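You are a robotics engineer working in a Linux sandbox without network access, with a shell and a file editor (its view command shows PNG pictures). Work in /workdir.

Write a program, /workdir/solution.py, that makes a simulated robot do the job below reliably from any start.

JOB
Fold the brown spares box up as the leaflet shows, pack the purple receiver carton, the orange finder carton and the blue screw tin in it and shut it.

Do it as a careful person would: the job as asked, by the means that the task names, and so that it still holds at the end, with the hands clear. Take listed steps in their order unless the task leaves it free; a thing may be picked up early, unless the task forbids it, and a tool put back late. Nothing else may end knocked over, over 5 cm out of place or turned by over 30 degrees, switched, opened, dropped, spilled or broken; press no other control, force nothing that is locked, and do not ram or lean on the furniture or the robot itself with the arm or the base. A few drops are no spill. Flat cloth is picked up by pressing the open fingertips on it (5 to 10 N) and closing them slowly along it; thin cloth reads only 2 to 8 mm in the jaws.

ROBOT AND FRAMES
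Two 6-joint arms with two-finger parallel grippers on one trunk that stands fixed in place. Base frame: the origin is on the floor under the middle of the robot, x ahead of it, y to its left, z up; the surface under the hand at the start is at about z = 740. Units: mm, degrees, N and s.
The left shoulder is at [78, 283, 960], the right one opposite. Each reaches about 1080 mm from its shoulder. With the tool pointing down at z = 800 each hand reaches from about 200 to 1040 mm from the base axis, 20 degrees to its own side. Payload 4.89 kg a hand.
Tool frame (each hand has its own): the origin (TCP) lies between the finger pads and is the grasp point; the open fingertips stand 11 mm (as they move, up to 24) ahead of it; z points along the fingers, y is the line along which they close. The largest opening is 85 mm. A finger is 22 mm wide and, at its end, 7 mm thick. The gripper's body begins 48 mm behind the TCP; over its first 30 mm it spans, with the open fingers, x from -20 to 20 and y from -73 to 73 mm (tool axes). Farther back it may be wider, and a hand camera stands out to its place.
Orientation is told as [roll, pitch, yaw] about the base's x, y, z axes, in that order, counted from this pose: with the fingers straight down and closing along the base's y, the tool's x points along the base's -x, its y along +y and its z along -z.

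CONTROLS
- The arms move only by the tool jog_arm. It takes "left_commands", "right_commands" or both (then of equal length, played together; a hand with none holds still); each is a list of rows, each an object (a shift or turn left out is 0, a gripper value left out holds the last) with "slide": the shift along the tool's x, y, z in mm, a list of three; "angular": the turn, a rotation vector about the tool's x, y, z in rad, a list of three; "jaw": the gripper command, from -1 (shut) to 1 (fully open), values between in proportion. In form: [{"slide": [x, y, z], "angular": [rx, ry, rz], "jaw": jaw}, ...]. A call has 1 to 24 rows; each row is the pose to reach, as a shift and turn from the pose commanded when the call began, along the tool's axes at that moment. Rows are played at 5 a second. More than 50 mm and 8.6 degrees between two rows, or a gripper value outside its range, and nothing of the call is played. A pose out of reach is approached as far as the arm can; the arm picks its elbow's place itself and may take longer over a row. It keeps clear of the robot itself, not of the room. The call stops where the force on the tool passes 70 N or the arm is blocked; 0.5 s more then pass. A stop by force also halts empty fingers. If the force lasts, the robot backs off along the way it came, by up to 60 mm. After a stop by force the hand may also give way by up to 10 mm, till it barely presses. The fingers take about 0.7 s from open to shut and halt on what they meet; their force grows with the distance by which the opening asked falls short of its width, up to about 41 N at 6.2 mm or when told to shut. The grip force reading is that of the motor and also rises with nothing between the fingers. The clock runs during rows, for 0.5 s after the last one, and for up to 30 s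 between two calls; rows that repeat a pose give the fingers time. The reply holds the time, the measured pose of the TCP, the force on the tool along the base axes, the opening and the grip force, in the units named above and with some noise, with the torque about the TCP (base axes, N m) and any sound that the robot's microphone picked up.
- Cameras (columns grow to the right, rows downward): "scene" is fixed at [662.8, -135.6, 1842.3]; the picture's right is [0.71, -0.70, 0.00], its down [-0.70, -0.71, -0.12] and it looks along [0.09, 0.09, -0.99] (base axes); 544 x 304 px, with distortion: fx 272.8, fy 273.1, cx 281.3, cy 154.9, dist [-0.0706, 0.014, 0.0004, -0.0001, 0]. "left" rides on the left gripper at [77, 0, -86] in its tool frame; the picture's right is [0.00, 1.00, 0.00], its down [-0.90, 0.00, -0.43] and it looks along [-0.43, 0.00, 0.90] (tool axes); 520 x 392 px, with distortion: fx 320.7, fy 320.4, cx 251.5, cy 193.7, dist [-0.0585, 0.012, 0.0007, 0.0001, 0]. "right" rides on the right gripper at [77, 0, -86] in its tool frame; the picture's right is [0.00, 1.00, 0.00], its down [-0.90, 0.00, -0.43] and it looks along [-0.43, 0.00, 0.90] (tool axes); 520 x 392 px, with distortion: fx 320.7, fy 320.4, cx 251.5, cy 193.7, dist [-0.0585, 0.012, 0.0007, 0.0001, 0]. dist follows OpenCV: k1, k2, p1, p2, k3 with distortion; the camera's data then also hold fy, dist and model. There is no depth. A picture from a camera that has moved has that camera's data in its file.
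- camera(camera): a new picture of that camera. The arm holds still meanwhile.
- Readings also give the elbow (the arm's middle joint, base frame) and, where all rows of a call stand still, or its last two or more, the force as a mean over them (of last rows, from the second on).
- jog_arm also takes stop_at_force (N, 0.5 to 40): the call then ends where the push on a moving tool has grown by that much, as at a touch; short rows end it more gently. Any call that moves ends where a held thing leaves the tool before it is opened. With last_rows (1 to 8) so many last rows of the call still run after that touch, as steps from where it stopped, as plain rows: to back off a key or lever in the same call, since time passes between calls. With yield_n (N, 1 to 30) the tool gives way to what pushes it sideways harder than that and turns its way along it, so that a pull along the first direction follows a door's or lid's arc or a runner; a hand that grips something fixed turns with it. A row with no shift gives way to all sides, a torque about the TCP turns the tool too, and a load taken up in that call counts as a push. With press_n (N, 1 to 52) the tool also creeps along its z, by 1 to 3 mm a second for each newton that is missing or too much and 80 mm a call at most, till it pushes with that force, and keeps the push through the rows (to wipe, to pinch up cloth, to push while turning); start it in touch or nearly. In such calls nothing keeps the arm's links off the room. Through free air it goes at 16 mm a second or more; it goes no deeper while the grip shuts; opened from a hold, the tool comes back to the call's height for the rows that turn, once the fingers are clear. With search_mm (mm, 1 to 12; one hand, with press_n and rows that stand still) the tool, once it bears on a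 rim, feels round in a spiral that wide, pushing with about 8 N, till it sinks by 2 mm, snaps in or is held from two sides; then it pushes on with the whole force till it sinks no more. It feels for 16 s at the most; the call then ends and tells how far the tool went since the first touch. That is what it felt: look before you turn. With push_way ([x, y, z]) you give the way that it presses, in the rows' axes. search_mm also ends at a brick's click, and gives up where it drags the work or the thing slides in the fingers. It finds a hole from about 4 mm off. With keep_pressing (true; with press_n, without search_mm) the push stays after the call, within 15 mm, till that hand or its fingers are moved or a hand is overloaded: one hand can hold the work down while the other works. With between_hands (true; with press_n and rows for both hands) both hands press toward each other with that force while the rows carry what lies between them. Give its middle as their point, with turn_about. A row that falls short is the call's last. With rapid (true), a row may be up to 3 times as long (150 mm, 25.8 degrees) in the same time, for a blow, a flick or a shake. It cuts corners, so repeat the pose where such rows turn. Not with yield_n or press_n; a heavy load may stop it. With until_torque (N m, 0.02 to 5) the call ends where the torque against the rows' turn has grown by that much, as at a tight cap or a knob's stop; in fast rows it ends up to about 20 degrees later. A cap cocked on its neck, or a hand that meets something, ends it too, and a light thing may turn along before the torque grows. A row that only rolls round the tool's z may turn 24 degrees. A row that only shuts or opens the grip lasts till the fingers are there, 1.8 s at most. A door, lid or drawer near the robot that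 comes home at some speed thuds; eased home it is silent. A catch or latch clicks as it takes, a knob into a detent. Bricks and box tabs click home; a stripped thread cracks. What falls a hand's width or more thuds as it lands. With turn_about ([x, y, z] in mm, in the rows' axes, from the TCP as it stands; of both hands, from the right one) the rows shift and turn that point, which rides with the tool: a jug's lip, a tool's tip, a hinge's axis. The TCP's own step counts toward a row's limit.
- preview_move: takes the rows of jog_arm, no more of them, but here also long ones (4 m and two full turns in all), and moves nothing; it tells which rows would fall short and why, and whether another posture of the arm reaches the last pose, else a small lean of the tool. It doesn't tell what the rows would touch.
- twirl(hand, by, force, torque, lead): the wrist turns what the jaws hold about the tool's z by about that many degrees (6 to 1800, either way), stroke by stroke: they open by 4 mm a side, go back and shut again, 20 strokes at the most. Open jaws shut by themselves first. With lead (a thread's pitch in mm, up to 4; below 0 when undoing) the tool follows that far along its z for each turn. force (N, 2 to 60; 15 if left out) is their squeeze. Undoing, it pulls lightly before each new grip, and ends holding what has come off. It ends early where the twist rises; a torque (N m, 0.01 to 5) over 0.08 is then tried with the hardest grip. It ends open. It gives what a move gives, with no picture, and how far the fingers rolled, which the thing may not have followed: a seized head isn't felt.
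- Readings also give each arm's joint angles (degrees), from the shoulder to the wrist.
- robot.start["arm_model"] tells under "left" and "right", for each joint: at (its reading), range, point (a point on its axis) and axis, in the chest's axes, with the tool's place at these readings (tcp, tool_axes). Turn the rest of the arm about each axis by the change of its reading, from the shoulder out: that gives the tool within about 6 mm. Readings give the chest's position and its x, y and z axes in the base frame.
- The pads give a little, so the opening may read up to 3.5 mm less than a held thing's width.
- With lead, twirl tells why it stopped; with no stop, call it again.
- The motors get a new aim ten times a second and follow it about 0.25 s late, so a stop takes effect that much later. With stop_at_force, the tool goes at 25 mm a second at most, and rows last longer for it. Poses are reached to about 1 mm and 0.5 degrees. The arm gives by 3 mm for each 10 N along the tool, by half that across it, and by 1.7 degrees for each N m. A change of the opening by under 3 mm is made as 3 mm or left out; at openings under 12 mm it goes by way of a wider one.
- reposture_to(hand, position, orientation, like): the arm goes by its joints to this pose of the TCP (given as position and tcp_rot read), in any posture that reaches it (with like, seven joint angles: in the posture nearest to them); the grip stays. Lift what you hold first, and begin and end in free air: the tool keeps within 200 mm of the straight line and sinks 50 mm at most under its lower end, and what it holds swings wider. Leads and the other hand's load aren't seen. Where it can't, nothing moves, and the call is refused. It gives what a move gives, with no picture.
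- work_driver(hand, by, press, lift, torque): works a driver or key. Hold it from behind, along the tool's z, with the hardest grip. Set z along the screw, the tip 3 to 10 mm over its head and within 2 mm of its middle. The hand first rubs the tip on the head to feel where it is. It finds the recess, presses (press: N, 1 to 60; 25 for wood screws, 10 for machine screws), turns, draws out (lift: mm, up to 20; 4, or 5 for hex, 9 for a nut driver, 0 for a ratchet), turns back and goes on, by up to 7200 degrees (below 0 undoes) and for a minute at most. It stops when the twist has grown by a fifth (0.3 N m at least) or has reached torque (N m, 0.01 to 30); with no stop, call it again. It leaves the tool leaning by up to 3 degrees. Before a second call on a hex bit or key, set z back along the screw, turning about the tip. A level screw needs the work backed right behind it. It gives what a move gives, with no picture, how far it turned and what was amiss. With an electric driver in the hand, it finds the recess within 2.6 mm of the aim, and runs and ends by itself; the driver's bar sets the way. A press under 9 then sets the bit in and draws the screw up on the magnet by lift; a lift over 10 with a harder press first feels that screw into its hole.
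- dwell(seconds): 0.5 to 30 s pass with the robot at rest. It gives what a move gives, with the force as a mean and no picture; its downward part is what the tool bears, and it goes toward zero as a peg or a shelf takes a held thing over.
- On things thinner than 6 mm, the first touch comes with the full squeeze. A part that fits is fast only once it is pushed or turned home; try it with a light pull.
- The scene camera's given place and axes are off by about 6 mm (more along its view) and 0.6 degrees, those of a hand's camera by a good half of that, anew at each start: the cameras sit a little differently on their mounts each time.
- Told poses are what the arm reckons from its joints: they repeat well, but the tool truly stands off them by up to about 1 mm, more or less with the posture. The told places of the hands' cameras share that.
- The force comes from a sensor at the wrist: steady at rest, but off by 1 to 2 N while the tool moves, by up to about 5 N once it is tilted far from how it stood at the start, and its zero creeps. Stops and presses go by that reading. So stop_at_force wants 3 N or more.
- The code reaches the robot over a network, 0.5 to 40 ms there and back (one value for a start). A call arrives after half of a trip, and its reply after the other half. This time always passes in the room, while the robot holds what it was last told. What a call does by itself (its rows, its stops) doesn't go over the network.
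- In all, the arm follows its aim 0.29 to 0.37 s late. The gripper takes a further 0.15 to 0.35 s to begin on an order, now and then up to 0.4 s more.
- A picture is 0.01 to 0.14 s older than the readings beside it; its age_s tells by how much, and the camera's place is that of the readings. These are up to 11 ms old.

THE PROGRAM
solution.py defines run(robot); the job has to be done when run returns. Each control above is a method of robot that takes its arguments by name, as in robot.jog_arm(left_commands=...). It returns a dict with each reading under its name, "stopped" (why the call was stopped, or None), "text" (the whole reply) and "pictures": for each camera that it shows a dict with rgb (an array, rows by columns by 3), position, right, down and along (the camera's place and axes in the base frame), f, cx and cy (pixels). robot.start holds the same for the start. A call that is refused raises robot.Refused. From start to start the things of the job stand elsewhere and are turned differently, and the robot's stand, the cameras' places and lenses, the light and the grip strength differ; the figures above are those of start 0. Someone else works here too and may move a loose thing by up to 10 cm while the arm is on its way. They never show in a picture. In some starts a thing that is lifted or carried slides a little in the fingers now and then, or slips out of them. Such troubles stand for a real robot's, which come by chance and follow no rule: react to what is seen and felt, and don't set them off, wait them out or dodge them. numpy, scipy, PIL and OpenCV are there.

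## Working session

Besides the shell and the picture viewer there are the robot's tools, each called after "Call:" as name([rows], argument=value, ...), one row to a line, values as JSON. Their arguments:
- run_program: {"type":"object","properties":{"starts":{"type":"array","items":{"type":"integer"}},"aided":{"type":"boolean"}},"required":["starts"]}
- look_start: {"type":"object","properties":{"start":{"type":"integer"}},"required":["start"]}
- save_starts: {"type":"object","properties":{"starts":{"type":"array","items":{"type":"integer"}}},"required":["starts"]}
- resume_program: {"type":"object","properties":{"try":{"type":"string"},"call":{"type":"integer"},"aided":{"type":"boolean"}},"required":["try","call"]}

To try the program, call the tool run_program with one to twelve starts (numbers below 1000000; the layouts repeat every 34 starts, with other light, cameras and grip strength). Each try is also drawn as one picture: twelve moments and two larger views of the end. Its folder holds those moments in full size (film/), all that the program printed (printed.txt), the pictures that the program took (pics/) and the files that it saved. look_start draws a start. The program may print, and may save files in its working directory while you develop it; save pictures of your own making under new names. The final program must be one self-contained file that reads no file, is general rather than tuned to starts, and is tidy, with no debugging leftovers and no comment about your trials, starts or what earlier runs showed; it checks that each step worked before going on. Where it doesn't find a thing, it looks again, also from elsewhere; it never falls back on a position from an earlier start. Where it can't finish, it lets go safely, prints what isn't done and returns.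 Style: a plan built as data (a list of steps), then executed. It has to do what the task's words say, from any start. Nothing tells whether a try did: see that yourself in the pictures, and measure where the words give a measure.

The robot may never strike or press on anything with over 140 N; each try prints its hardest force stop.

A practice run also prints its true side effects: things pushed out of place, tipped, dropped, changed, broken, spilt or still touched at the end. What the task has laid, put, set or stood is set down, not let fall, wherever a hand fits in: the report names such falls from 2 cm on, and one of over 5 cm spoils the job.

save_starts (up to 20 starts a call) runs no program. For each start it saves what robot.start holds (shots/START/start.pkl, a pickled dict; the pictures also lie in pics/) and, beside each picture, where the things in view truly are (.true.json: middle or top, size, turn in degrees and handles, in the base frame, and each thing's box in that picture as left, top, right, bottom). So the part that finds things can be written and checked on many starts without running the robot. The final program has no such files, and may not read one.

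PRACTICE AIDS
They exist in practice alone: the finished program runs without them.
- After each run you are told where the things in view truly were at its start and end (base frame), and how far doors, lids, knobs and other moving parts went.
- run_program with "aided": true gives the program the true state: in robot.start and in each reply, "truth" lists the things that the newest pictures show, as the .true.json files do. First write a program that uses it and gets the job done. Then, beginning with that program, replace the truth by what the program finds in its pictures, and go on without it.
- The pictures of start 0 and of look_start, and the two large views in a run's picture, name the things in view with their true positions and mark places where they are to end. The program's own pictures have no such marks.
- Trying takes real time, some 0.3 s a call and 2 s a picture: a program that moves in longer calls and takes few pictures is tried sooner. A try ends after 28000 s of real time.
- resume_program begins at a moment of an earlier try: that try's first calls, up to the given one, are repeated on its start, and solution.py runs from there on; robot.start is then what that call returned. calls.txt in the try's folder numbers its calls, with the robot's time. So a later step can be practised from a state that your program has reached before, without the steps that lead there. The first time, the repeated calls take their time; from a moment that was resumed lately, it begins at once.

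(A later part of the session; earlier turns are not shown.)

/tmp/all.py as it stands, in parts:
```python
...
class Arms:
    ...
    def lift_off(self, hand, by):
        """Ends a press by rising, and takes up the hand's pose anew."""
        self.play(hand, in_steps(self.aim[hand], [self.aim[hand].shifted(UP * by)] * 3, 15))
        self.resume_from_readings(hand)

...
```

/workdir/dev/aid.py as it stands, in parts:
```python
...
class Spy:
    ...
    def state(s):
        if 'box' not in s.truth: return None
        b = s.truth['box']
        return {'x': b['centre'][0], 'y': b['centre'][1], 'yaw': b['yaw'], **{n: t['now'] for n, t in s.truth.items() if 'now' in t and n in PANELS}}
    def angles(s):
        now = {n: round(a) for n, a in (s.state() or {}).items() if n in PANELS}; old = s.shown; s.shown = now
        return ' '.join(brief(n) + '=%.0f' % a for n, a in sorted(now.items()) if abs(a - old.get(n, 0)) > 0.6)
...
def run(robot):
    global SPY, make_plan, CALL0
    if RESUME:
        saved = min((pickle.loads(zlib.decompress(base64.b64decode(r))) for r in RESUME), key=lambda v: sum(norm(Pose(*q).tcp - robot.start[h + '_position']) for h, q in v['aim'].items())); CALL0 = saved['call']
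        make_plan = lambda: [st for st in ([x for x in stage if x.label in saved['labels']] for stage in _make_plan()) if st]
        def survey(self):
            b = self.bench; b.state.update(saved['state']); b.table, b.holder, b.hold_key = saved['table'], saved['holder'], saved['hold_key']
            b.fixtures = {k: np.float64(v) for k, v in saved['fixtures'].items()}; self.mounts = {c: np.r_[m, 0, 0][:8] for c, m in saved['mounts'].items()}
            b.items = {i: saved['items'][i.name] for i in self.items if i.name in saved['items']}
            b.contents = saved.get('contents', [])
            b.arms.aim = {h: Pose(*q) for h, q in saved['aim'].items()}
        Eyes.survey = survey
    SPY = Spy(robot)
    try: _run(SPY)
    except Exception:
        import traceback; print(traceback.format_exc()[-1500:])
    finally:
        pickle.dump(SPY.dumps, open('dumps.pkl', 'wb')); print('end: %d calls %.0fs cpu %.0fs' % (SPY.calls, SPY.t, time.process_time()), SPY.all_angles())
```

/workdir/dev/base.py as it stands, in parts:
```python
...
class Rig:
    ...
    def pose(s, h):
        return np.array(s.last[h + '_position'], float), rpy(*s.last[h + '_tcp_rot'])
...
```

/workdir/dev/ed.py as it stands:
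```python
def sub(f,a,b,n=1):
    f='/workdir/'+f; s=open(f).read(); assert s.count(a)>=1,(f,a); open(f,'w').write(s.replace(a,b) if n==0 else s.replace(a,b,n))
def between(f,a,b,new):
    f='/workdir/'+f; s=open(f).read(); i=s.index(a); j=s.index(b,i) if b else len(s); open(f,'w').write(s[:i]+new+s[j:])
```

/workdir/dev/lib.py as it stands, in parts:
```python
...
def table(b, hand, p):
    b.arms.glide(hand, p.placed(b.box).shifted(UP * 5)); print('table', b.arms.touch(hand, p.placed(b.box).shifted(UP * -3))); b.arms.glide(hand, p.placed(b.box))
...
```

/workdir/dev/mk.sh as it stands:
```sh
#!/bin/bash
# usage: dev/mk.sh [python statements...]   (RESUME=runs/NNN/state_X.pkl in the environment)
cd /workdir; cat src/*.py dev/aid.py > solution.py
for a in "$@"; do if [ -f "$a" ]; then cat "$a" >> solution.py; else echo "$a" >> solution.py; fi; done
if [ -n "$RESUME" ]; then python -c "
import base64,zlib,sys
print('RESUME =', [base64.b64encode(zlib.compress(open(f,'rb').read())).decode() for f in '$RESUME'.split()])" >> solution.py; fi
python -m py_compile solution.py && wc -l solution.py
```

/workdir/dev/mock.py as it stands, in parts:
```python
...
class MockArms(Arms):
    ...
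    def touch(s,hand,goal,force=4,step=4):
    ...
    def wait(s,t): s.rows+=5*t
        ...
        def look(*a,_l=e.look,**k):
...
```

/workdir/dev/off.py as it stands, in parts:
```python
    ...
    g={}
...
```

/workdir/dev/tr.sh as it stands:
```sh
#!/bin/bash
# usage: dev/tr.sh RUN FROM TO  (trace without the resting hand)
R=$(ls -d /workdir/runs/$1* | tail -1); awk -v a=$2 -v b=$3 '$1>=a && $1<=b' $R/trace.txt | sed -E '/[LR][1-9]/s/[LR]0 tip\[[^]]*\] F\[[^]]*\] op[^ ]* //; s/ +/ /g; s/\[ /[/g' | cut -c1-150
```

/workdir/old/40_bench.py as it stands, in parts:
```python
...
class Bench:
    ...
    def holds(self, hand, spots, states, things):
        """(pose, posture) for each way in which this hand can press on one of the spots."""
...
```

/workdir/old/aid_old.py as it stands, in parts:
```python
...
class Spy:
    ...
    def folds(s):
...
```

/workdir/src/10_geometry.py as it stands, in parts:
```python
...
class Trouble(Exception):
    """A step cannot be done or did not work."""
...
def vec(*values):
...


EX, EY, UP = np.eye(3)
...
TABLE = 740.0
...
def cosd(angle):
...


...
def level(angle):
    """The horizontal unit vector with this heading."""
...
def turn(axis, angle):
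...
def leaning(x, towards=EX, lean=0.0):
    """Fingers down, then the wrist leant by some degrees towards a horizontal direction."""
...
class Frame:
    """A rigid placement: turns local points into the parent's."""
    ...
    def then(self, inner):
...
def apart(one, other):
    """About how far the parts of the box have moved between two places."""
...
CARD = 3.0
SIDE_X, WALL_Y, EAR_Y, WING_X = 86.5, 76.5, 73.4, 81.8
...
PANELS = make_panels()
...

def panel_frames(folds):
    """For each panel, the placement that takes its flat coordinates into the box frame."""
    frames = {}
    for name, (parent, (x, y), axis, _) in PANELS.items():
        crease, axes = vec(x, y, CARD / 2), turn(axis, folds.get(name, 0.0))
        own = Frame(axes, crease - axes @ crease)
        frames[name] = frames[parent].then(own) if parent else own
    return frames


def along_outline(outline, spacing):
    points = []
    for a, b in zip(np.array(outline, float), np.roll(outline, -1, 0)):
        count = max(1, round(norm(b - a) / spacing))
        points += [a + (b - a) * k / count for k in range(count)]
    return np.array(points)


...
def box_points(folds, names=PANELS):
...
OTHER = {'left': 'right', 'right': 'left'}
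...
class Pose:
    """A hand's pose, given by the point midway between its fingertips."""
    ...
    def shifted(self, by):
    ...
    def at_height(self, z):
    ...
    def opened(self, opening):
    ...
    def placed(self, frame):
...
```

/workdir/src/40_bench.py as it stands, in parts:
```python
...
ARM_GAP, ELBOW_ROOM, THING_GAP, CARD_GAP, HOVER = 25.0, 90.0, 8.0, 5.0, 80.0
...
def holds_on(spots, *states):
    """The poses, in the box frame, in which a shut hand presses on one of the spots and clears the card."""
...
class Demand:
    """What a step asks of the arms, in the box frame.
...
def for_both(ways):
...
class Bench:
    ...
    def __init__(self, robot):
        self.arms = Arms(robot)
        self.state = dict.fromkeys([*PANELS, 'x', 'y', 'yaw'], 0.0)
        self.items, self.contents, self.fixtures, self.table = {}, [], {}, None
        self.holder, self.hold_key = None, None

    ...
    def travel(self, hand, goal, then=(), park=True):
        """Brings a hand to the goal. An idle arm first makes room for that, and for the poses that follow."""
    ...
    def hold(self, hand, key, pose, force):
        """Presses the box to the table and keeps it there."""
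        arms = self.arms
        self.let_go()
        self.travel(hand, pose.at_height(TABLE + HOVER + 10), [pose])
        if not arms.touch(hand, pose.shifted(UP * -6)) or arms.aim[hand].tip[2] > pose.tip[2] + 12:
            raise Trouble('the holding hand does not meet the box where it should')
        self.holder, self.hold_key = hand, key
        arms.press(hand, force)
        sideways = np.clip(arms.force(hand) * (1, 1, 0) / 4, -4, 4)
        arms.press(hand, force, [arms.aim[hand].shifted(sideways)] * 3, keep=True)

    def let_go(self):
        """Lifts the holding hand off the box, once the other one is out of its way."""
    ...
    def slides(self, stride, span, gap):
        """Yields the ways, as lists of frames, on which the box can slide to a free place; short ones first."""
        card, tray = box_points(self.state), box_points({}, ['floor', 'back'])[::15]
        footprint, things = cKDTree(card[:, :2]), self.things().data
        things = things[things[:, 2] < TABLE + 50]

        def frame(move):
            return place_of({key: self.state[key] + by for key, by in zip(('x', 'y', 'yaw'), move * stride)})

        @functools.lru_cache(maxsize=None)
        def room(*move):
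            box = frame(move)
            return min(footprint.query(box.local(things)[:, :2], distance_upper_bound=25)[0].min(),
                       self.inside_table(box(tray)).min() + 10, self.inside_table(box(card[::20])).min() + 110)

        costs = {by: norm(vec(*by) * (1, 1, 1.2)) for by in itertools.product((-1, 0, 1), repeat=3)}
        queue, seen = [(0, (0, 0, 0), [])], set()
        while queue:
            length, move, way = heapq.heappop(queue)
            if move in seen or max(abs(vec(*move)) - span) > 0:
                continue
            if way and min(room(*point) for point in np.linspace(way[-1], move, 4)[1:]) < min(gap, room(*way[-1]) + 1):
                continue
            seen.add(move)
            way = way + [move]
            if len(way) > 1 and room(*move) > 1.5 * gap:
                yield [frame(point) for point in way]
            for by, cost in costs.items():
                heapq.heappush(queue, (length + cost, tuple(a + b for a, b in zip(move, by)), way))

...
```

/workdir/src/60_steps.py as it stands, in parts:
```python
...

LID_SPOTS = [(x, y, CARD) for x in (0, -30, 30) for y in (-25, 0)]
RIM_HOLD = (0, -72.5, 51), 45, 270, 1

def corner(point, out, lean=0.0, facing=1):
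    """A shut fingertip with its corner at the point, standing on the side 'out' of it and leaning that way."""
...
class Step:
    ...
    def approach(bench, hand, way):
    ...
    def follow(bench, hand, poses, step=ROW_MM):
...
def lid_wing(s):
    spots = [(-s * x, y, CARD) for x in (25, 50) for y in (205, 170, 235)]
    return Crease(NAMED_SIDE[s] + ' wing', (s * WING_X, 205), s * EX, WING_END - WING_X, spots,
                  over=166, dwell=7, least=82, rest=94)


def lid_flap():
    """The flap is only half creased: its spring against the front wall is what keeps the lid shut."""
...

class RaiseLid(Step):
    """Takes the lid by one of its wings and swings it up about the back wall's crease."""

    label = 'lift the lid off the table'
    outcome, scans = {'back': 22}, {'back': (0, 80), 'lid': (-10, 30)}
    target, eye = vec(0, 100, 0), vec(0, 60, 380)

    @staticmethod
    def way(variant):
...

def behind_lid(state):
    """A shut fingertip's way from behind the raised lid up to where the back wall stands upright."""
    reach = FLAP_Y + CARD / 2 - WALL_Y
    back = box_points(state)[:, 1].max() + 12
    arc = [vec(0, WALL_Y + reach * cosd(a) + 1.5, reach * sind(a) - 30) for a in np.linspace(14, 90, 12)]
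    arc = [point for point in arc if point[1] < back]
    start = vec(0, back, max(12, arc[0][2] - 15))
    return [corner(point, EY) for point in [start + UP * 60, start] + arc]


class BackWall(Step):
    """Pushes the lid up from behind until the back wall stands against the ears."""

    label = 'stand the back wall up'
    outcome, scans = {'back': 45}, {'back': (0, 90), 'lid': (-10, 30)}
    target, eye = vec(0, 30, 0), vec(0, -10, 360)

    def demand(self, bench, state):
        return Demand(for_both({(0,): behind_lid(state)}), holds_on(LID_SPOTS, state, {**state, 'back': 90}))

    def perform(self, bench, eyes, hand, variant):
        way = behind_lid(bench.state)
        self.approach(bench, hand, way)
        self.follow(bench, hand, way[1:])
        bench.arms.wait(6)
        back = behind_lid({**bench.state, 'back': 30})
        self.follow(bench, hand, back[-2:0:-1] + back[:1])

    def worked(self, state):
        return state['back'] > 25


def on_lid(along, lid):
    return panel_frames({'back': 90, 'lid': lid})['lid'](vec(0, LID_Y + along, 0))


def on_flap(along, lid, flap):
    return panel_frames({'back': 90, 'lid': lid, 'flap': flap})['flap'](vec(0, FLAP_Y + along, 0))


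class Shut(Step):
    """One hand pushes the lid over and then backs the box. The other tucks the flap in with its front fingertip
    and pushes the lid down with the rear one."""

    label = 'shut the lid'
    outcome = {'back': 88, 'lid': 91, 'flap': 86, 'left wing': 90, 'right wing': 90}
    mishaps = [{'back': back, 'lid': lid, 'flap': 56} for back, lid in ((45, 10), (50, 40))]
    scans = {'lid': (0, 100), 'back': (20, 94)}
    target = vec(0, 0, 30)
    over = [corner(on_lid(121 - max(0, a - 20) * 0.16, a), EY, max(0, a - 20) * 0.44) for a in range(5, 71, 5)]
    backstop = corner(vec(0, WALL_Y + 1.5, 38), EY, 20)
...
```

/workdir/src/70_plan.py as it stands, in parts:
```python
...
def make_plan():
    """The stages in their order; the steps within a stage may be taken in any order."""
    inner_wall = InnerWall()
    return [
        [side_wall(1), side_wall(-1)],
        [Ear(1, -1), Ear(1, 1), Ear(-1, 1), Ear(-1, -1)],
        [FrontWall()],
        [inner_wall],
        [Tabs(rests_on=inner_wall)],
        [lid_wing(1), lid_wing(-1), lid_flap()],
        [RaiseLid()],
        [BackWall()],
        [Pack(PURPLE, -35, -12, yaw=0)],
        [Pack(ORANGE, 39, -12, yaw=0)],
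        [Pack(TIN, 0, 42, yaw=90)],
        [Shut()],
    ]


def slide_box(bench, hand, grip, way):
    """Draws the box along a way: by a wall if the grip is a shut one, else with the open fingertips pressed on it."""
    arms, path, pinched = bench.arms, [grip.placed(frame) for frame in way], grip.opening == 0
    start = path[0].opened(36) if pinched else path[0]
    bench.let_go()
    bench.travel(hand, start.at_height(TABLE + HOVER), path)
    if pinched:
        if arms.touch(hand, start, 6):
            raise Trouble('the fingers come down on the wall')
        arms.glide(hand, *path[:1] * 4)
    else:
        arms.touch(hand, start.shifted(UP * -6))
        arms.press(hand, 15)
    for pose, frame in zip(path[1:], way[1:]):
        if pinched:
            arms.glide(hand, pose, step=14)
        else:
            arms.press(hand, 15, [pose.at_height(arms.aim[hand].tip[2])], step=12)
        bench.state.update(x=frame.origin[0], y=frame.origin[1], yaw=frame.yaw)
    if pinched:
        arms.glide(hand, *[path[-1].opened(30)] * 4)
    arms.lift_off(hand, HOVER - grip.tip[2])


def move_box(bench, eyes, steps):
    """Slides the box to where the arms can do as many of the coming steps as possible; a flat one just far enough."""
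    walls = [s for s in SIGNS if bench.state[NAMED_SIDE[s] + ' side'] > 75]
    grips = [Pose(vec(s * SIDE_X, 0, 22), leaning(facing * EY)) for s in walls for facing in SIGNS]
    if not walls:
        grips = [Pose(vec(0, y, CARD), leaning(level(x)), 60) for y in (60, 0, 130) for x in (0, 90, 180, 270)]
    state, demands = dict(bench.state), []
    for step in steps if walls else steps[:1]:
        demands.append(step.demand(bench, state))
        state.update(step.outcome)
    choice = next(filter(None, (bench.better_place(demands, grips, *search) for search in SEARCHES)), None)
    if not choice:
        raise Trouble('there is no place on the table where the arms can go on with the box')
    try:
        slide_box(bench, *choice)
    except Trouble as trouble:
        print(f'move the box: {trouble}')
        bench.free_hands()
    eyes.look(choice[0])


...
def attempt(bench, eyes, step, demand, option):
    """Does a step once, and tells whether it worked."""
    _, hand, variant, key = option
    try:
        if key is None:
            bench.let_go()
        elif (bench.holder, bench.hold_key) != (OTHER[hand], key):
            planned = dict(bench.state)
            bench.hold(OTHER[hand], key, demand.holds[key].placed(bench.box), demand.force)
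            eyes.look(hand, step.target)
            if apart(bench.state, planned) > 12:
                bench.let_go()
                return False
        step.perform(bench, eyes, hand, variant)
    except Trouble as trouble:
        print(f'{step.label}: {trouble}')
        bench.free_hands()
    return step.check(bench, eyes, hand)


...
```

```bash
cd /workdir && cat dev/mock.py; dev/tr.sh 067_start138 372 395 | cut -c1-170
```

```text
import sys; sys.path.insert(0,'/workdir/dev')
from off import *
import traceback
import os; SEED=int(os.environ.get('SEED',0))
G=boot(); globals().update(G)
class MockArms(Arms):
    rows=0; calls=0
    def measured(s,hand): return s.aim[hand] if hasattr(s,'aim') and hand in s.aim else Arms.measured(s,hand)
    def force(s,hand): return vec(0,0,0)
    def grips(s,hand): return True
    def play(s,hand,poses,**o):
        for p in poses:
            q=s.posture(hand,p); ot=s.posture(OTHER[hand])
            if q.reserve<0 or abs(q.spin)>169.5: s.bad.add('reach %s %s %s'%(s.tag,hand,'far' if q.reserve<0 else 'spin')+' line %d'%[f for f in __import__('inspect').stack(0)[1:] if f.function not in ('glide','follow','play')][0].lineno)
            g=q.gap_to(ot.centres,ot.radii)
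            if g<5:
                import inspect
                fr=[f for f in inspect.stack(0)[1:] if f.function not in ('glide','follow','play')][0]
                D=cdist(q.centres,ot.centres)-q.radii[:,None]-ot.radii; i,j=np.unravel_index(D.argmin(),D.shape)
                k='%s/%s:%d'%(s.tag,fr.function,fr.lineno); s.near[k]=min(s.near.get(k,(99,)),(round(g),int(i),int(j)))
        s.rows+=len(poses)+4*math.ceil(len(poses)/24); s.calls+=1; s.aim[hand]=poses[-1]; return True
    def touch(s,hand,goal,force=4,step=4):
        if force==6: s.aim[hand]=goal; return False
        s.aim[hand]=goal.shifted(UP*min(4,(s.aim[hand].tip-goal.tip)[2]/2)); s.rows+=10; return True
    def wait(s,t): s.rows+=5*t
def go(n,verbose=False,hook=None):
    class R: Refused=KeyError
    r=R(); r.start=startof(n); T=truth(n); G['Arms']=MockArms
    b=Bench(r); a=b.arms; a.bad=set(); a.near={}; a.tag='survey'; e=Eyes(b,[PURPLE,ORANGE,TIN]); t0=time.time(); log=[]
    P=Picture('scene',r.start['pictures']['scene'],np.zeros(8),[a.posture(h) for h in HANDS])
    e.find_box(P); tb=T['brown spares box']
    # shift the camera so that the blank is where it truly is
    true=place_of(dict(x=tb['centre'][0],y=tb['centre'][1],yaw=tb['yaw'])); seen=b.box
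    P.frame=true.then(Frame(seen.axes.T,-seen.axes.T@seen.origin)).then(P.frame); b.state.update(x=tb['centre'][0],y=tb['centre'][1],yaw=tb['yaw'])
    e.picture=lambda cam:(setattr(a,'pics',getattr(a,'pics',0)+1),None)[1]
    next(e.overviews()); e.find_leaflet(P); e.chart(P)
    for it in e.items:
        t=T.get(it.name) or dict(centre=(880,-300),yaw=0); b.items[it]=dict(x=t['centre'][0],y=t['centre'][1],yaw=t['yaw'])
    cl=b.fixtures['clutter']; b.fixtures['clutter']=cl[cdist(cl[:,:2],[(s['x'],s['y']) for s in b.items.values()]).min(1)>60]
    if SEED:
        rng=np.random.default_rng(SEED*100+n)
        L=b.fixtures['leaflet']; c=L.mean(0); b.fixtures['leaflet']=(L-c)@turn(UP,rng.normal()*1.5).T+c+vec(*rng.normal(size=2)*6,0)
        for st in b.items.values(): st['x']+=rng.normal()*4; st['y']+=rng.normal()*4
        b.table=b.table+np.outer(rng.normal(size=1).repeat(len(b.table))*5,[0,0,1])
        def look(*a,_l=e.look,**k):
            _l(*a,**k)
            for key,sd in (('x',1.5),('y',1.5),('yaw',0.5)): b.state[key]+=rng.normal()*sd
        e.look=look
    if hook: return hook(b,e,P,r)
    e.measure=lambda p,s,g=None:True
    e.find_item=lambda it,p,near=None,span=0: dict(b.items[it]) if it in b.items else (lambda f:dict(x=f.origin[0],y=f.origin[1],yaw=f.yaw))(b.box.then(seats[it]))
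    for it in e.items: it.body.fit=lambda ps,st,**k:(st,1)
    Lift.prise=lambda s,b,h,f:(setattr(a,'rows',a.rows+60),a.aim.__setitem__(h,s.at(f,s.reach+10,30).placed(b.box)),vec(0,0,0))[2]
    plan=make_plan(); seats={s.item:s.seat for st in plan for s in st if hasattr(s,'seat')}
    mb,at=MB,AT
    def move(b,e,steps):
        a.tag='move'; o=dict(b.state); t=time.time(); mb(b,e,steps); log.append('MOVE(%.0f,%.0f,%.0f;%.0fs)'%(*(b.state[k]-o[k] for k in ('x','y')),wrap(b.state['yaw']-o['yaw']),time.time()-t))
    def att(b,e,step,d,o):
        a.tag=getattr(step,'name',type(step).__name__); ok=at(b,e,step,d,o); log.append(''.join(w[0] for w in a.tag.split()).lower()+(o[1][0].upper())+('' if ok else '!')+(str(o[2])+str(o[3]) if verbose else '')); return ok
    G['move_box'],G['attempt']=move,att
    G['print']=lambda *x:None if x[0].startswith(('done','grip','lift ')) or x[0]=='lift' else log.append('<'+x[0]+'>')
    try:
        for height,y,hands in ((400,60,HANDS),(200,110,reversed(HANDS))):
            for hand,facing in itertools.product(hands,(0,180)):
                tg=b.box(vec(0,y,0)); card=b.box(box_points({})[::25])
                try: e.view(hand,tg,tg+UP*height,[card[cdist(card,[tg])[:,0]<height]],b.state['yaw']+facing+vec(0,-30,30))
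                except Trouble as t: log.append('<cal %s %d %d>'%(hand,height,facing))
        execute(b,e,plan); res='OK'
    except Trouble as t:
        res='FAIL '+str(t)
        if verbose: traceback.print_exc(limit=-6); G['B']=b
    print(n,'(%d %d %d)'%(*tb['centre'][:2],tb['yaw']),res,'sim%.0f cpu%.0f pics%d'%(a.rows/5,time.time()-t0,a.pics),' '.join(log),a.bad or '',a.near or '',flush=True)
MB,AT=move_box,attempt
if __name__=='__main__':
    for n in sys.argv[1:]: go(int(n.rstrip('v')),n.endswith('v'))
373 836s R9 tip[0.2 -64.7 90.1] F[1.6 0.3 -0.3] op0.0/20 
374 838s R10 tip[-0.3 -64.5 58.3] F[1.5 0.7 0.3] op0.0/18 stop_=4.0 STOP 
375 840s R8 tip[-0.2 -64.5 57.8] F[2.5 -0.8 17.7] op0.0/18 press=20 front=90
376 842s R3 tip[-0.1 -64.5 57.8] F[0.7 -0.5 19.7] op0.0/18 press=20 keep_=True front=89
377 845s L10 tip[47.4 7.9 295.4] F[0.1 0.4 0. ] op0.0/22 front=90
378 846s L1 tip[47.6 8.6 295.7] F[0.3 0.5 -0.1] op0.0/21 
380 851s L22 tip[-0.7 252.1 126.1] F[-0.1 0. 0.5] op0.0/22 
381 857s L21 tip[0.3 -0.8 123. ] F[-0.8 1. 2. ] op0.0/18 lid=50
382 858s R4 tip[0.3 -64. 65.3] F[1.8 0.1 -0.6] op0.0/21 front=89
383 860s R3 tip[0.3 -126.8 75.5] F[1.6 0.5 -0.4] op0.0/20 back=90
384 861s L4 tip[0.5 -18.6 85.7] F[-1.4 1.2 1.5] op0.0/18 lid=70
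385 864s R13 tip[0.8 -103.9 118.8] F[1.5 0.4 -0.7] op34.0/0 
386 866s R4 tip[0.3 -63.6 94.3] F[1.4 -0.4 -0.5] op34.0/0 
387 868s L4 tip[0.3 102.2 84.9] F[-0.2 0.7 0.2] op0.0/21 flap=61 lbe=90 lid=69 rbe=90
388 869s L2 tip[0.4 102.3 34.6] F[-0.7 0.7 0.9] op0.0/21 
389 870s L3 tip[1. 88.3 35. ] F[-0.7 1. 0.2] op0.0/21 
390 871s R2 tip[0.4 -59. 93.7] F[2.4 -0.8 0.5] op34.4/0 back=89 flap=71
391 873s R3 tip[0.4 -52.5 91.9] F[1.4 -1.9 0.6] op38.5/1 flap=83
392 874s R3 tip[0.3 -45. 91.3] F[1.9 -2. 0.7] op42.9/1 back=88 flap=96 lid=70
393 875s R3 tip[0.2 -43. 86.4] F[0.9 -3. 0.9] op42.9/0 flap=101 lbe=89 lid=72 rbe=89
394 876s R3 tip[0.6 -43.9 78. ] F[0.9 -2.9 0.7] op42.9/1 lid=75
395 878s R3 tip[0.1 -44.4 71.1] F[0.9 -2.6 0.3] op42.9/1 flap=100 lid=78
```

```bash
cd /workdir && cat > /tmp/e.py <<'EOF'
from ed import *
between('src/10_geometry.py', 'def panel_frames(folds):', 'def along_outline', '''def fold(name, angle):
    """The turn about this panel's crease."""
    _, (x, y), axis, _ = PANELS[name]
    crease, axes = vec(x, y, CARD / 2), turn(axis, angle)
    return Frame(axes, crease - axes @ crease)


def panel_frames(folds):
    """For each panel, the placement that takes its flat coordinates into the box frame.

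    A tilted box rests on its back wall and lid, with its floor raised about the back wall's crease."""
    frames = {'floor': fold('back', -folds['back']) if folds.get('tilted') else Frame()}
    for name, (parent, *_) in PANELS.items():
        if parent:
            frames[name] = frames[parent].then(fold(name, folds.get(name, 0.0)))
    return frames


''')
sub('src/40_bench.py', """dict.fromkeys([*PANELS, 'x', 'y', 'yaw'], 0.0)""", """dict.fromkeys([*PANELS, 'tilted', 'x', 'y', 'yaw'], 0.0)""")
sub('src/40_bench.py', """        card, tray = box_points(self.state), box_points({}, ['floor', 'back'])[::15]
""", """        card, tray = box_points({**self.state, 'back': 0}), box_points({}, ['floor', 'back'])[::15]
""")
between('src/60_steps.py', 'class RaiseLid(Step):', 'def behind_lid', '''class BackWall(Step):
    """With the lid held flat, a shut fingertip swings the tray up by its front wall until the ears meet the back wall.
    The box then stays tilted, so the lid's wings and flap can be folded against the table."""

    label = 'fold the back wall up'
    outcome, scans, mishaps = {'back': 38, 'tilted': True}, {'back': (0, 80)}, [{'back': 0}]
    target, eye = vec(0, 60, 0), vec(0, 20, 400)

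    @staticmethod
    def at(facing, angle, off=0.0):
        return corner(fold('back', -angle)(vec(0, -WALL_Y - off, 22)), -EY, 0, facing)

    def way(self, state, variant):
        start = state['back'] if state['tilted'] else 0
        first = self.at(variant[1], start, 14)
        return [first.shifted(UP * 65), first] + [self.at(variant[1], a) for a in np.linspace(start, 90, 23)]

    def demand(self, bench, state):
        spots = [(x, y, CARD) for x in (-25, 25) for y in WING_HOLDS]
        return Demand(for_both({(0, facing): self.way(state, (0, facing)) for facing in SIGNS}),
                      holds_on(spots, *({**state, 'tilted': True, 'back': a} for a in (0, 45, 90))))

    def perform(self, bench, eyes, hand, variant):
        way = self.way(bench.state, variant)
        self.approach(bench, hand, way)
        self.follow(bench, hand, way[1:2] * 2 + way[2:3] * 3 + way[3:])
        bench.arms.wait(20)
        back = [self.at(variant[1], a, max(0, 54 - a)) for a in range(86, 40, -4)]
        self.follow(bench, hand, back + [back[-1].shifted(vec(0, -15, 40))])

    def worked(self, state):
        return state['back'] > 25


def wall_grip(state, s, facing, lean=0.0):
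    """Shut fingers astride a side wall."""
    return Pose(panel_frames(state)['floor'](vec(s * SIDE_X, 0, 22)), leaning(facing * EY, EY, lean))


class SetLevel(Step):
    """Takes the tilted box by a side wall and lowers it onto its floor, which raises the lid."""

    label = 'set the box on its floor'
    outcome, scans, mishaps = {'tilted': False}, {'back': (0, 80)}, [{'tilted': True}]
    target, eye = vec(0, 30, 0), vec(0, -10, 360)

    @staticmethod
    def way(state, variant):
        _, lean, s, facing = variant
        grip = wall_grip(state, s, facing, lean)
        arc = [grip.placed(fold('back', a)) for a in np.linspace(0, state['back'], 10)]
        first, last = grip.opened(36), arc[-1].opened(30)
        return [first.shifted(-first.axes[:, 2] * 65), first, *arc, last, last.shifted(-last.axes[:, 2] * 65)]

    def demand(self, bench, state):
        variants = [(cost, lean, s, facing) for cost, lean in ((0, 18), (4, 0), (4, 35))
                    for s in SIGNS for facing in SIGNS]
        return Demand(for_both({variant: self.way(state, variant) for variant in variants}))

    def perform(self, bench, eyes, hand, variant):
        if not bench.state['tilted']:
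            return
        way = self.way(bench.state, variant)
        self.approach(bench, hand, way)
        if bench.arms.touch(hand, way[1].placed(bench.box), 6):
            raise Trouble('the fingers come down on the wall')
        self.follow(bench, hand, way[2:3] * 4)
        self.follow(bench, hand, way[3:-2] + way[-3:-2] * 2)
        self.follow(bench, hand, way[-2:-1] * 4)
        self.follow(bench, hand, way[-1:], step=20)

    def worked(self, state):
        return not state['tilted']


''')
between('src/60_steps.py', 'class BackWall(Step):\n    """Pushes the lid up', 'def on_lid', '')
sub('src/60_steps.py', "LID_SPOTS = [(x, y, CARD) for x in (0, -30, 30) for y in (-25, 0)]\n", "WING_HOLDS = (205, 170, 235)\n")
sub('src/60_steps.py', "for y in (205, 170, 235)]", "for y in WING_HOLDS]")
sub('src/70_plan.py', """        [lid_wing(1), lid_wing(-1), lid_flap()],
        [RaiseLid()],
        [BackWall()],
""", """        [BackWall()],
        [lid_wing(1), lid_wing(-1), lid_flap()],
        [SetLevel()],
""")
sub('src/70_plan.py', "bench.travel(hand, start.at_height(TABLE + HOVER), path)", "bench.travel(hand, start.shifted(UP * 65), path)")
sub('src/70_plan.py', "arms.lift_off(hand, HOVER - grip.tip[2])", "arms.lift_off(hand, 70)")
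sub('src/70_plan.py', "grips = [Pose(vec(s * SIDE_X, 0, 22), leaning(facing * EY)) for s in walls for facing in SIGNS]", "grips = [wall_grip(bench.state, s, facing) for s in walls for facing in SIGNS]")
between('src/70_plan.py', "        if key is None:\n", "        step.perform(", '''        if (bench.holder, bench.hold_key) != (key and OTHER[hand], key):
            planned = dict(bench.state)
            bench.let_go()
            if key:
                bench.hold(OTHER[hand], key, demand.holds[key].placed(bench.box), demand.force)
            eyes.look(hand, step.target)
            if apart(bench.state, planned) > 12:
                bench.let_go()
                return False
''')
sub('src/40_bench.py', """        arms = self.arms
        self.let_go()
        self.travel(hand, pose.at_height(TABLE + HOVER + 10), [pose])
""", """        arms = self.arms
        self.travel(hand, pose.at_height(TABLE + HOVER + 10), [pose])
""")
sub('dev/aid.py', """        return {'x': b['centre'][0], 'y': b['centre'][1], 'yaw': b['yaw'], **{""", """        a = math.degrees(math.asin(max(0, min(1, (b['centre'][2] - 741.5) / 76.5)))); a = a if a > 2 else 0
        c = np.array(b['centre']) - level(b['yaw'] + 90) * 76.5 * (1 - cosd(a))
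        return {'x': c[0], 'y': c[1], 'yaw': b['yaw'], 'tilted': a > 10, 'tilt': a, **{""")
sub('dev/aid.py', "now = {n: round(a) for n, a in (s.state() or {}).items() if n in PANELS}", "now = {n: round(a) for n, a in (s.state() or {}).items() if n in PANELS or n == 'tilt'}")
sub('dev/aid.py', "b.state.update(saved['state']);", "b.state.update(saved['state']); saved['labels'] += ['fold the back wall up', 'set the box on its floor'] * ('stand the back wall up' in saved['labels']);")
EOF
PYTHONPATH=dev python /tmp/e.py && awk 'length>120{print FILENAME": "FNR": "length}' src/*.py; dev/mk.sh "OVERRIDE=False"; python dev/mock.py 2 & python dev/mock.py 19; wait; ls runs/067_start138/state*
```

```text
2052 solution.py
2 (595 -55 -85) OK sim704 cpu12 pics44 lsL rsR rfeR lfeL rbeR lbeL fL iL tR bR lwL rwR MOVE(-30,30,15;1s) fL sL pL pL pR sL  
19 (778 56 178) OK sim758 cpu15 pics45 rsR MOVE(-60,0,0;4s) lsL lfeL rfeL rbeR lbeR fL iL tR bL fR lwR MOVE(30,0,15;1s) rwR sL pL pL pR sR  
runs/067_start138/state_115.pkl
runs/067_start138/state_132.pkl
runs/067_start138/state_148.pkl
runs/067_start138/state_173.pkl
runs/067_start138/state_195.pkl
runs/067_start138/state_208.pkl
runs/067_start138/state_231.pkl
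runs/067_start138/state_257.pkl
runs/067_start138/state_293.pkl
runs/067_start138/state_313.pkl
runs/067_start138/state_320.pkl
runs/067_start138/state_33.pkl
runs/067_start138/state_340.pkl
runs/067_start138/state_355.pkl
runs/067_start138/state_372.pkl
runs/067_start138/state_56.pkl
runs/067_start138/state_82.pkl
runs/067_start138/state_98.pkl
```

```bash
cd /workdir && RESUME="runs/067_start138/state_208.pkl" dev/mk.sh "OVERRIDE=True; ATTEMPTS=2; STOP_AFTER='set the box'"
```

```text
2053 solution.py
```

Call:
resume_program(try="067_start138", call=208, aided=true)

```text
start 138: the program ran to its end; ended at 461 s after 0 calls; force stops 0; side effects: none; picture: runs/068_start138/film.png
truly, at the start (base frame, mm): brown spares box middle [595.0, -54.0, 741.0], turned -85.0 degrees; purple receiver carton middle [444.0, 137.0, 749.0], turned -90.0 degrees; brown spares box inside top [596.0, -54.0, 743.0], turned -85.0 degrees; orange finder carton middle [291.0, -46.0, 749.0], turned -174.0 degrees; blue screw tin middle [1015.0, -172.0, 749.0], turned -20.0 degrees; leaflet middle [688.0, 346.0, 873.0], turned -5.0 degrees; brown spares box left side middle [585.0, 56.0, 741.0], turned to 0.0 degrees (shut 90.0, open 0.0); brown spares box left back ear middle [684.0, 65.0, 741.0], turned to 0.0 degrees (shut 90.0, open 0.0); brown spares box left front ear middle [483.0, 46.0, 741.0], turned to -0.0 degrees (shut 90.0, open 0.0); brown spares box left lid wing middle [784.0, 64.0, 741.0], turned to 0.0 degrees (shut 90.0, open 0.0); brown spares box back wall middle [695.0, -45.0, 741.0], turned to -0.0 degrees (shut 90.0, open 0.0); brown spares box right side middle [605.0, -165.0, 741.0], turned to 0.0 degrees (shut 90.0, open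 0.0); brown spares box right back ear middle [705.0, -155.0, 741.0], turned to 0.0 degrees (shut 90.0, open 0.0); brown spares box front wall middle [494.0, -64.0, 741.0], turned to -0.0 degrees (shut 90.0, open 0.0); brown spares box wall top middle [467.0, -66.0, 741.0], turned to -0.0 degrees (shut 90.0, open 0.0); brown spares box lid middle [790.0, -36.0, 741.0], turned to 0.0 degrees (shut 90.0, open 0.0)
truly, at the end (base frame, mm): brown spares box middle [592.0, -52.0, 742.0], turned -85.0 degrees; purple receiver carton middle [444.0, 137.0, 749.0], turned -90.0 degrees; brown spares box inside top [594.0, -52.0, 743.0], turned -85.0 degrees; orange finder carton middle [291.0, -46.0, 749.0], turned -174.0 degrees; blue screw tin middle [1015.0, -172.0, 749.0], turned -20.0 degrees; brown spares box wall top middle [519.0, -59.0, 789.0], turned to 90.9 degrees (shut 90.0, open 0.0); brown spares box right side middle [600.0, -139.0, 766.0], turned to 90.0 degrees (shut 90.0, open 0.0); brown spares box inner wall middle [523.0, -59.0, 766.0], turned to 88.3 degrees (shut 90.0, open 0.0); brown spares box front wall middle [516.0, -60.0, 766.0], turned to 89.4 degrees (shut 90.0, open 0.0); brown spares box right back ear middle [675.0, -105.0, 765.0], turned to 81.5 degrees (shut 90.0, open 0.0); brown spares box left side middle [584.0, 34.0, 766.0], turned to 90.0 degrees (shut 90.0, open 0.0); brown spares box left back ear middle [663.0, 14.0, 765.0], turned to 82.0 degrees (shut 90.0, open 0.0); brown spares box back wall middle [693.0, -43.0, 741.0], turned to -0.0 degrees (shut 90.0, open 0.0); brown spares box right lid wing middle [800.0, -134.0, 742.0], turned to 0.0 degrees (shut 90.0, open 0.0); brown spares box lid middle [788.0, -34.0, 741.0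], turned to 0.0 degrees (shut 90.0, open 0.0); brown spares box left lid wing middle [782.0, 66.0, 742.0], turned to 0.0 degrees (shut 90.0, open 0.0)
truly, parts that move: brown spares box left side turns from 90 (shut) to 0 (open) degrees: 0 at the start, 0 to 157.5 on the way, 90 at the end; brown spares box left back ear turns from 90 (shut) to 0 (open) degrees: 0 at the start, -68.2 to 161.5 on the way, 82 at the end; brown spares box left front ear turns from 90 (shut) to 0 (open) degrees: -0 at the start, -68.2 to 154.9 on the way, 89.6 at the end; brown spares box left lid wing turns from 90 (shut) to 0 (open) degrees: 0 at the start, 0 to 0 on the way, 0 at the end; brown spares box back wall turns from 90 (shut) to 0 (open) degrees: -0 at the start, -0 to -0 on the way, -0 at the end; brown spares box right side turns from 90 (shut) to 0 (open) degrees: 0 at the start, 0 to 157.5 on the way, 90 at the end; brown spares box right back ear turns from 90 (shut) to 0 (open) degrees: 0 at the start, -68.3 to 161.2 on the way, 81.5 at the end; brown spares box front wall turns from 90 (shut) to 0 (open) degrees: -0 at the start, -0 to 92.1 on the way, 89.4 at the end
```

```bash
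cd /workdir && cat runs/068_start138/log.txt | cut -c1-300; cat runs/068_start138/printed.txt | tail
```

```text
Stopped: enough. Not done: fold the right wing up; fold the left wing up; fold the flap up; pack the purple receiver carton; pack the orange finder carton; pack the blue screw tin; shut the lid
end: 208 calls 461s cpu 1s front=89 inner=88 lbe=82 lfe=90 ls=90 rbe=82 rfe=90 rs=90 top=91
```

```bash
cd /workdir && cat > /tmp/e.py <<'EOF'
from ed import *
sub('dev/aid.py', " saved['labels'] += ['fold the back wall up', 'set the box on its floor'] * ('stand the back wall up' in saved['labels']);", "")
sub('dev/aid.py', "CALL0 = saved['call']\n", "CALL0 = saved['call']\n        saved['labels'] += ['fold the back wall up', 'set the box on its floor'] * ('stand the back wall up' in saved['labels'])\n")
EOF
PYTHONPATH=dev python /tmp/e.py; RESUME="runs/067_start138/state_208.pkl" dev/mk.sh "OVERRIDE=True; ATTEMPTS=2; STOP_AFTER='set the box'"
```

```text
2054 solution.py
```

Call:
resume_program(try="067_start138", call=208, aided=true)

```text
start 138: the program ran to its end; ended at 746 s after 118 calls; force stops 0; side effects: none; picture: runs/069_start138/film.png
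truly, at the start (base frame, mm): brown spares box middle [595.0, -54.0, 741.0], turned -85.0 degrees; purple receiver carton middle [444.0, 137.0, 749.0], turned -90.0 degrees; brown spares box inside top [596.0, -54.0, 743.0], turned -85.0 degrees; orange finder carton middle [291.0, -46.0, 749.0], turned -174.0 degrees; blue screw tin middle [1015.0, -172.0, 749.0], turned -20.0 degrees; leaflet middle [688.0, 346.0, 873.0], turned -5.0 degrees; brown spares box left side middle [585.0, 56.0, 741.0], turned to 0.0 degrees (shut 90.0, open 0.0); brown spares box left back ear middle [684.0, 65.0, 741.0], turned to 0.0 degrees (shut 90.0, open 0.0); brown spares box left front ear middle [483.0, 46.0, 741.0], turned to -0.0 degrees (shut 90.0, open 0.0); brown spares box left lid wing middle [784.0, 64.0, 741.0], turned to 0.0 degrees (shut 90.0, open 0.0); brown spares box back wall middle [695.0, -45.0, 741.0], turned to -0.0 degrees (shut 90.0, open 0.0); brown spares box right side middle [605.0, -165.0, 741.0], turned to 0.0 degrees (shut 90.0, open 0.0); brown spares box right back ear middle [705.0, -155.0, 741.0], turned to 0.0 degrees (shut 90.0, open 0.0); brown spares box front wall middle [494.0, -64.0, 741.0], turned to -0.0 degrees (shut 90.0, open 0.0); brown spares box wall top middle [467.0, -66.0, 741.0], turned to -0.0 degrees (shut 90.0, open 0.0); brown spares box lid middle [790.0, -36.0, 741.0], turned to 0.0 degrees (shut 90.0, open 0.0)
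truly, at the end (base frame, mm): brown spares box middle [591.0, -27.0, 741.0], turned -69.0 degrees; purple receiver carton middle [444.0, 137.0, 749.0], turned -90.0 degrees; brown spares box inside top [593.0, -26.0, 743.0], turned -69.0 degrees; orange finder carton middle [291.0, -46.0, 749.0], turned -174.0 degrees; blue screw tin middle [1015.0, -172.0, 749.0], turned -20.0 degrees; brown spares box right lid wing middle [769.0, -44.0, 833.0], turned to 98.0 degrees (shut 90.0, open 0.0); brown spares box wall top middle [523.0, -53.0, 790.0], turned to 89.8 degrees (shut 90.0, open 0.0); brown spares box right side middle [622.0, -108.0, 766.0], turned to 89.5 degrees (shut 90.0, open 0.0); brown spares box right back ear middle [683.0, -56.0, 766.0], turned to 85.5 degrees (shut 90.0, open 0.0); brown spares box lid middle [749.0, 34.0, 817.0], turned to -0.3 degrees (shut 90.0, open 0.0); brown spares box lid flap middle [799.0, 53.0, 882.0], turned to 57.6 degrees (shut 90.0, open 0.0); brown spares box inner wall middle [526.0, -51.0, 766.0], turned to 89.4 degrees (shut 90.0, open 0.0); brown spares box front wall middle [519.0, -54.0, 766.0], turned to 89.4 degrees (shut 90.0, open 0.0); brown spares box left lid wing middle [712.0, 105.0, 833.0], turned to 96.9 degrees (shut 90.0, open 0.0); brown spares box back wall middle [680.0, 7.0, 757.0], turned to 39.4 degrees (shut 90.0, open 0.0); brown spares box left back ear middle [640.0, 56.0, 766.0], turned to 85.0 degrees (shut 90.0, open 0.0)
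truly, parts that move: brown spares box left side turns from 90 (shut) to 0 (open) degrees: 0 at the start, 0 to 90 on the way, 89.2 at the end; brown spares box left back ear turns from 90 (shut) to 0 (open) degrees: 0 at the start, 0 to 89.5 on the way, 85 at the end; brown spares box left front ear turns from 90 (shut) to 0 (open) degrees: -0 at the start, -0 to -0 on the way, -0 at the end; brown spares box left lid wing turns from 90 (shut) to 0 (open) degrees: 0 at the start, 0 to 163.5 on the way, 96.9 at the end; brown spares box back wall turns from 90 (shut) to 0 (open) degrees: -0 at the start, -0 to 89.4 on the way, 39.4 at the end; brown spares box right side turns from 90 (shut) to 0 (open) degrees: 0 at the start, 0 to 90 on the way, 89.5 at the end; brown spares box right back ear turns from 90 (shut) to 0 (open) degrees: 0 at the start, 0 to 85.5 on the way, 85.5 at the end; brown spares box front wall turns from 90 (shut) to 0 (open) degrees: -0 at the start, -0 to 90.2 on the way, 89.4 at the end
```

```bash
cd /workdir && cat runs/069_start138/log.txt | cut -c1-200; dev/tr.sh 069_start138 208 226 | cut -c1-170;  dev/tr.sh 069_start138 268 288 | cut -c1-170; dev/tr.sh 069_start138 306 326 | cut -c1-170
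```

```text
[208 461s] fold the back wall up ('right', (0, 1), ((-25, 205, 3.0), 30, 150, 1))
  see#0 r ok d=(2.6 0.1 0.2) 0.2s 
  see#1 r ok d=(1.7 -0.1 0.1) back 43/42 0.7s 
  -> True back=42 tilted=1
[223 514s] fold the left wing up ('left', (0, 1), ((50, 170, 3.0), 42, 330, 1))
  see#2 l ok d=(2.9 -0.2 0.3) 0.2s 
  see#3 l ok d=(2.4 -0.2 -0.1) lw 98/97 0.6s 
  -> True lw=97
[248 572s] fold the right wing up ('right', (0, 1), ((-50, 170, 3.0), 42, 270, -1))
  see#4 r ok d=(1.9 -0.4 -0.2) 0.3s 
  see#5 r ok d=(1.9 0.1 -0.1) rw 99/98 0.7s 
  -> True rw=98
[274 633s] move
  see#6 l ok d=(2.6 -0.4 0.2) 0.2s 
  moved -2 28 -345
[287 664s] fold the flap up ('left', (0, 1), ((30, 150, 3.0), 42, 330, 1))
  see#7 l ok d=(2.6 -1.7 0.2) 0.4s 
  see#8 l ok d=(2.9 -1.4 0.3) flap 59/58 0.8s 
  -> True flap=58
[310 712s] set the box on its floor ('left', (0, 18, 1, 1), None)
  see#9 l ok d=(2.1 -0.8 0.3) 0.2s 
  see#10 l ok d=(1.6 -0.9 -0.1) back 40/39 1.1s 
  -> True tilted=0 back=39
Stopped: enough. Not done: pack the purple receiver carton; pack the orange finder carton; pack the blue screw tin; shut the lid
end: 326 calls 746s cpu 11s back=39 flap=58 front=89 inner=89 lbe=85 ls=89 lw=97 rbe=86 rfe=90 rs=90 rw=98 top=90
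209 464s L10 tip[-17.6 200.1 89.6] F[-1.6 0. -0.1] op0.0/22 front=89 inner=88 lbe=82 ls=90 rbe=82 rs=90 top=91
210 469s L22 tip[-17.5 200.5 9.3] F[-2.3 0.3 2.2] op0.0/18 stop_=4.0 STOP 
211 471s L8 tip[-17.6 200.3 8.8] F[-6. -11. 37.4] op0.0/18 press=50.0 
212 472s L3 tip[-17.6 200.2 8.8] F[-2.2 -6.5 48.8] op0.0/18 press=50.0 keep_=True 
213 476s R13 tip[-49.4 61.6 265.4] F[-0.4 0.9 -0.7] op0.0/21 
214 477s R1 tip[-48.9 63.1 264.8] F[-0.3 0.6 -0.2] op0.0/21 
216 481s R12 tip[0.7 -102. 87.3] F[0.2 0.2 0.1] op0.0/21 
217 486s R24 tip[0.8 41.5 155.8] F[0.2 -1.4 3. ] op0.0/18 back=73 front=90 inner=89 lbe=88 ls=89 rs=89 tilt=74 top=90
218 488s R4 tip[0.7 86. 156.4] F[0.3 -0.5 3.7] op0.0/18 back=89 lbe=90 tilt=90
219 508s L0 tip[-18.1 199.9 8.8] F[-1.7 -5.8 48.9] op0.0/18 R0 tip[0.6 86.2 156.4] F[-0. -0.4 3.5] op0.0/18 secon=20 
220 511s R13 tip[0.4 -58.8 167.3] F[0.1 0.1 -0.7] op0.0/20 back=42 front=89 lbe=85 rbe=85 tilt=42
221 513s R5 tip[4.5 79.4 280.6] F[0.1 -0.2 0. ] op0.0/20 
222 514s R1 tip[4.6 79.7 280.4] F[0.1 -0.3 0.1] op0.0/21 
224 517s L4 tip[-20.1 197. 13.5] F[-1.9 0.6 0.4] op0.0/21 
225 518s L2 tip[-19. 197.5 89.7] F[-1.7 0.3 -0.2] op0.0/21 
226 522s L14 tip[-359.7 -39.5 199.8] F[-0.2 -0.1 -0.1] op0.0/22 
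268 613s R3 tip[140.6 204.4 19.7] F[0.2 0.3 -0.7] op0.0/21 rw=15
269 618s R23 tip[61.8 205.2 11.1] F[2.5 -0. 3.2] op0.0/18 rw=164
270 625s L0 tip[-49.9 178.1 9.9] F[-2.4 -2.7 48.4] op0.0/18 R0 tip[61.7 205. 10.4] F[2.4 0.4 2.9] op0.0/18 secon=7 rw=166
271 628s R12 tip[129.1 204.8 79.4] F[0.2 0.1 -0.2] op0.0/21 rw=98
272 632s R14 tip[8.5 165.8 164.2] F[0.3 1.3 -0.9] op0.0/20 
273 633s R1 tip[8.7 165.7 164.6] F[0.4 1.2 -0.6] op0.0/21 
275 639s R22 tip[238.1 -94.3 199.7] F[0.2 -0.1 0. ] op0.0/21 
276 642s L4 tip[-51.6 175.1 11.8] F[1.1 -0.3 -0.6] op0.0/22 
277 643s L2 tip[-51.4 175.7 89.9] F[1.1 -0.7 -1.6] op0.0/22 
278 645s R5 tip[411.6 -179.3 200.4] F[0. 0.5 -0.3] op0.0/21 
279 647s L7 tip[86.2 30.7 132.9] F[-0.9 -0. -0.2] op35.9/0 rfe=90
280 651s L17 tip[86.5 31.4 67.2] F[-0.1 0.1 0. ] op35.9/0 stop_=6 
281 653s L4 tip[86.6 31.3 67.2] F[-0.2 -0.1 0.5] op3.0/22 
282 654s L4 tip[45.6 54.9 67.5] F[0.2 -0.3 0.2] op3.0/23 
283 656s L4 tip[86.4 31.1 67.1] F[0.1 -0.2 0.1] op30.0/0 
284 658s L7 tip[86.6 31. 137.4] F[-0.6 -0. -0.6] op30.0/0 
285 663s L15 tip[46.2 39.1 265.1] F[0.2 0.3 -0.4] op0.0/20 
286 664s L1 tip[46.2 39.1 265. ] F[0.1 0.2 -0.4] op0.0/20 
288 667s L10 tip[-330.5 44.4 199.1] F[-0.4 -0. 0.3] op0.0/21 
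306 706s L0 tip[-0.2 270.6 30.9] F[-0.7 3.6 0.9] op0.0/18 R0 tip[22.2 154.8 9.5] F[-0.3 -6.4 49.5] op0.0/18 secon=0.5 
307 709s L12 tip[0.3 317.9 79.5] F[0.1 -0.1 -0.4] op0.0/20 flap=58
308 712s L8 tip[31.6 230.7 165.1] F[0.1 0.2 -0.6] op0.0/20 
309 712s L1 tip[31.9 230.5 164.7] F[0.1 0.2 -0.5] op0.0/20 
311 715s R4 tip[21. 151.9 14.1] F[1.4 -1.9 0.4] op0.0/21 
312 716s R2 tip[21.9 151.2 90. ] F[1.6 -2.2 0.5] op0.0/20 
313 719s R10 tip[232.5 -162. 199.2] F[0.4 -0. -0.1] op0.0/21 
314 722s L11 tip[49.4 39.1 263.8] F[-0.1 0.6 -0.7] op0.0/20 
315 723s L1 tip[48.5 37.9 265. ] F[-0.4 0.3 -0.6] op0.0/21 
317 725s R5 tip[378.4 -290.1 199. ] F[0.3 0.3 -0.2] op0.0/21 
318 729s L16 tip[88.3 51.6 128. ] F[-1.4 0.8 1. ] op35.5/0 
319 733s L17 tip[87.9 31.6 66.6] F[-0.9 0.3 0.9] op35.5/0 stop_=6 
320 735s L4 tip[87.8 31.3 66.9] F[-1. 0.9 0.6] op3.0/23 
321 737s L11 tip[88.2 -0.5 22.2] F[0.2 -0.3 -0.3] op3.0/23 back=40 rbe=86 rs=90 tilt=0
322 739s L4 tip[88.1 -0.5 21.7] F[0.1 -0.5 -0.1] op30.0/0 back=39
323 741s L4 tip[88.2 -25.5 81.6] F[0.2 -0.4 -0.4] op30.0/0 
324 745s L15 tip[49.3 11.2 236.8] F[0.1 -0.1 -0.8] op0.0/23 
325 746s L1 tip[49.3 11.2 236.8] F[0.1 -0.3 -0.9] op0.0/22 
```

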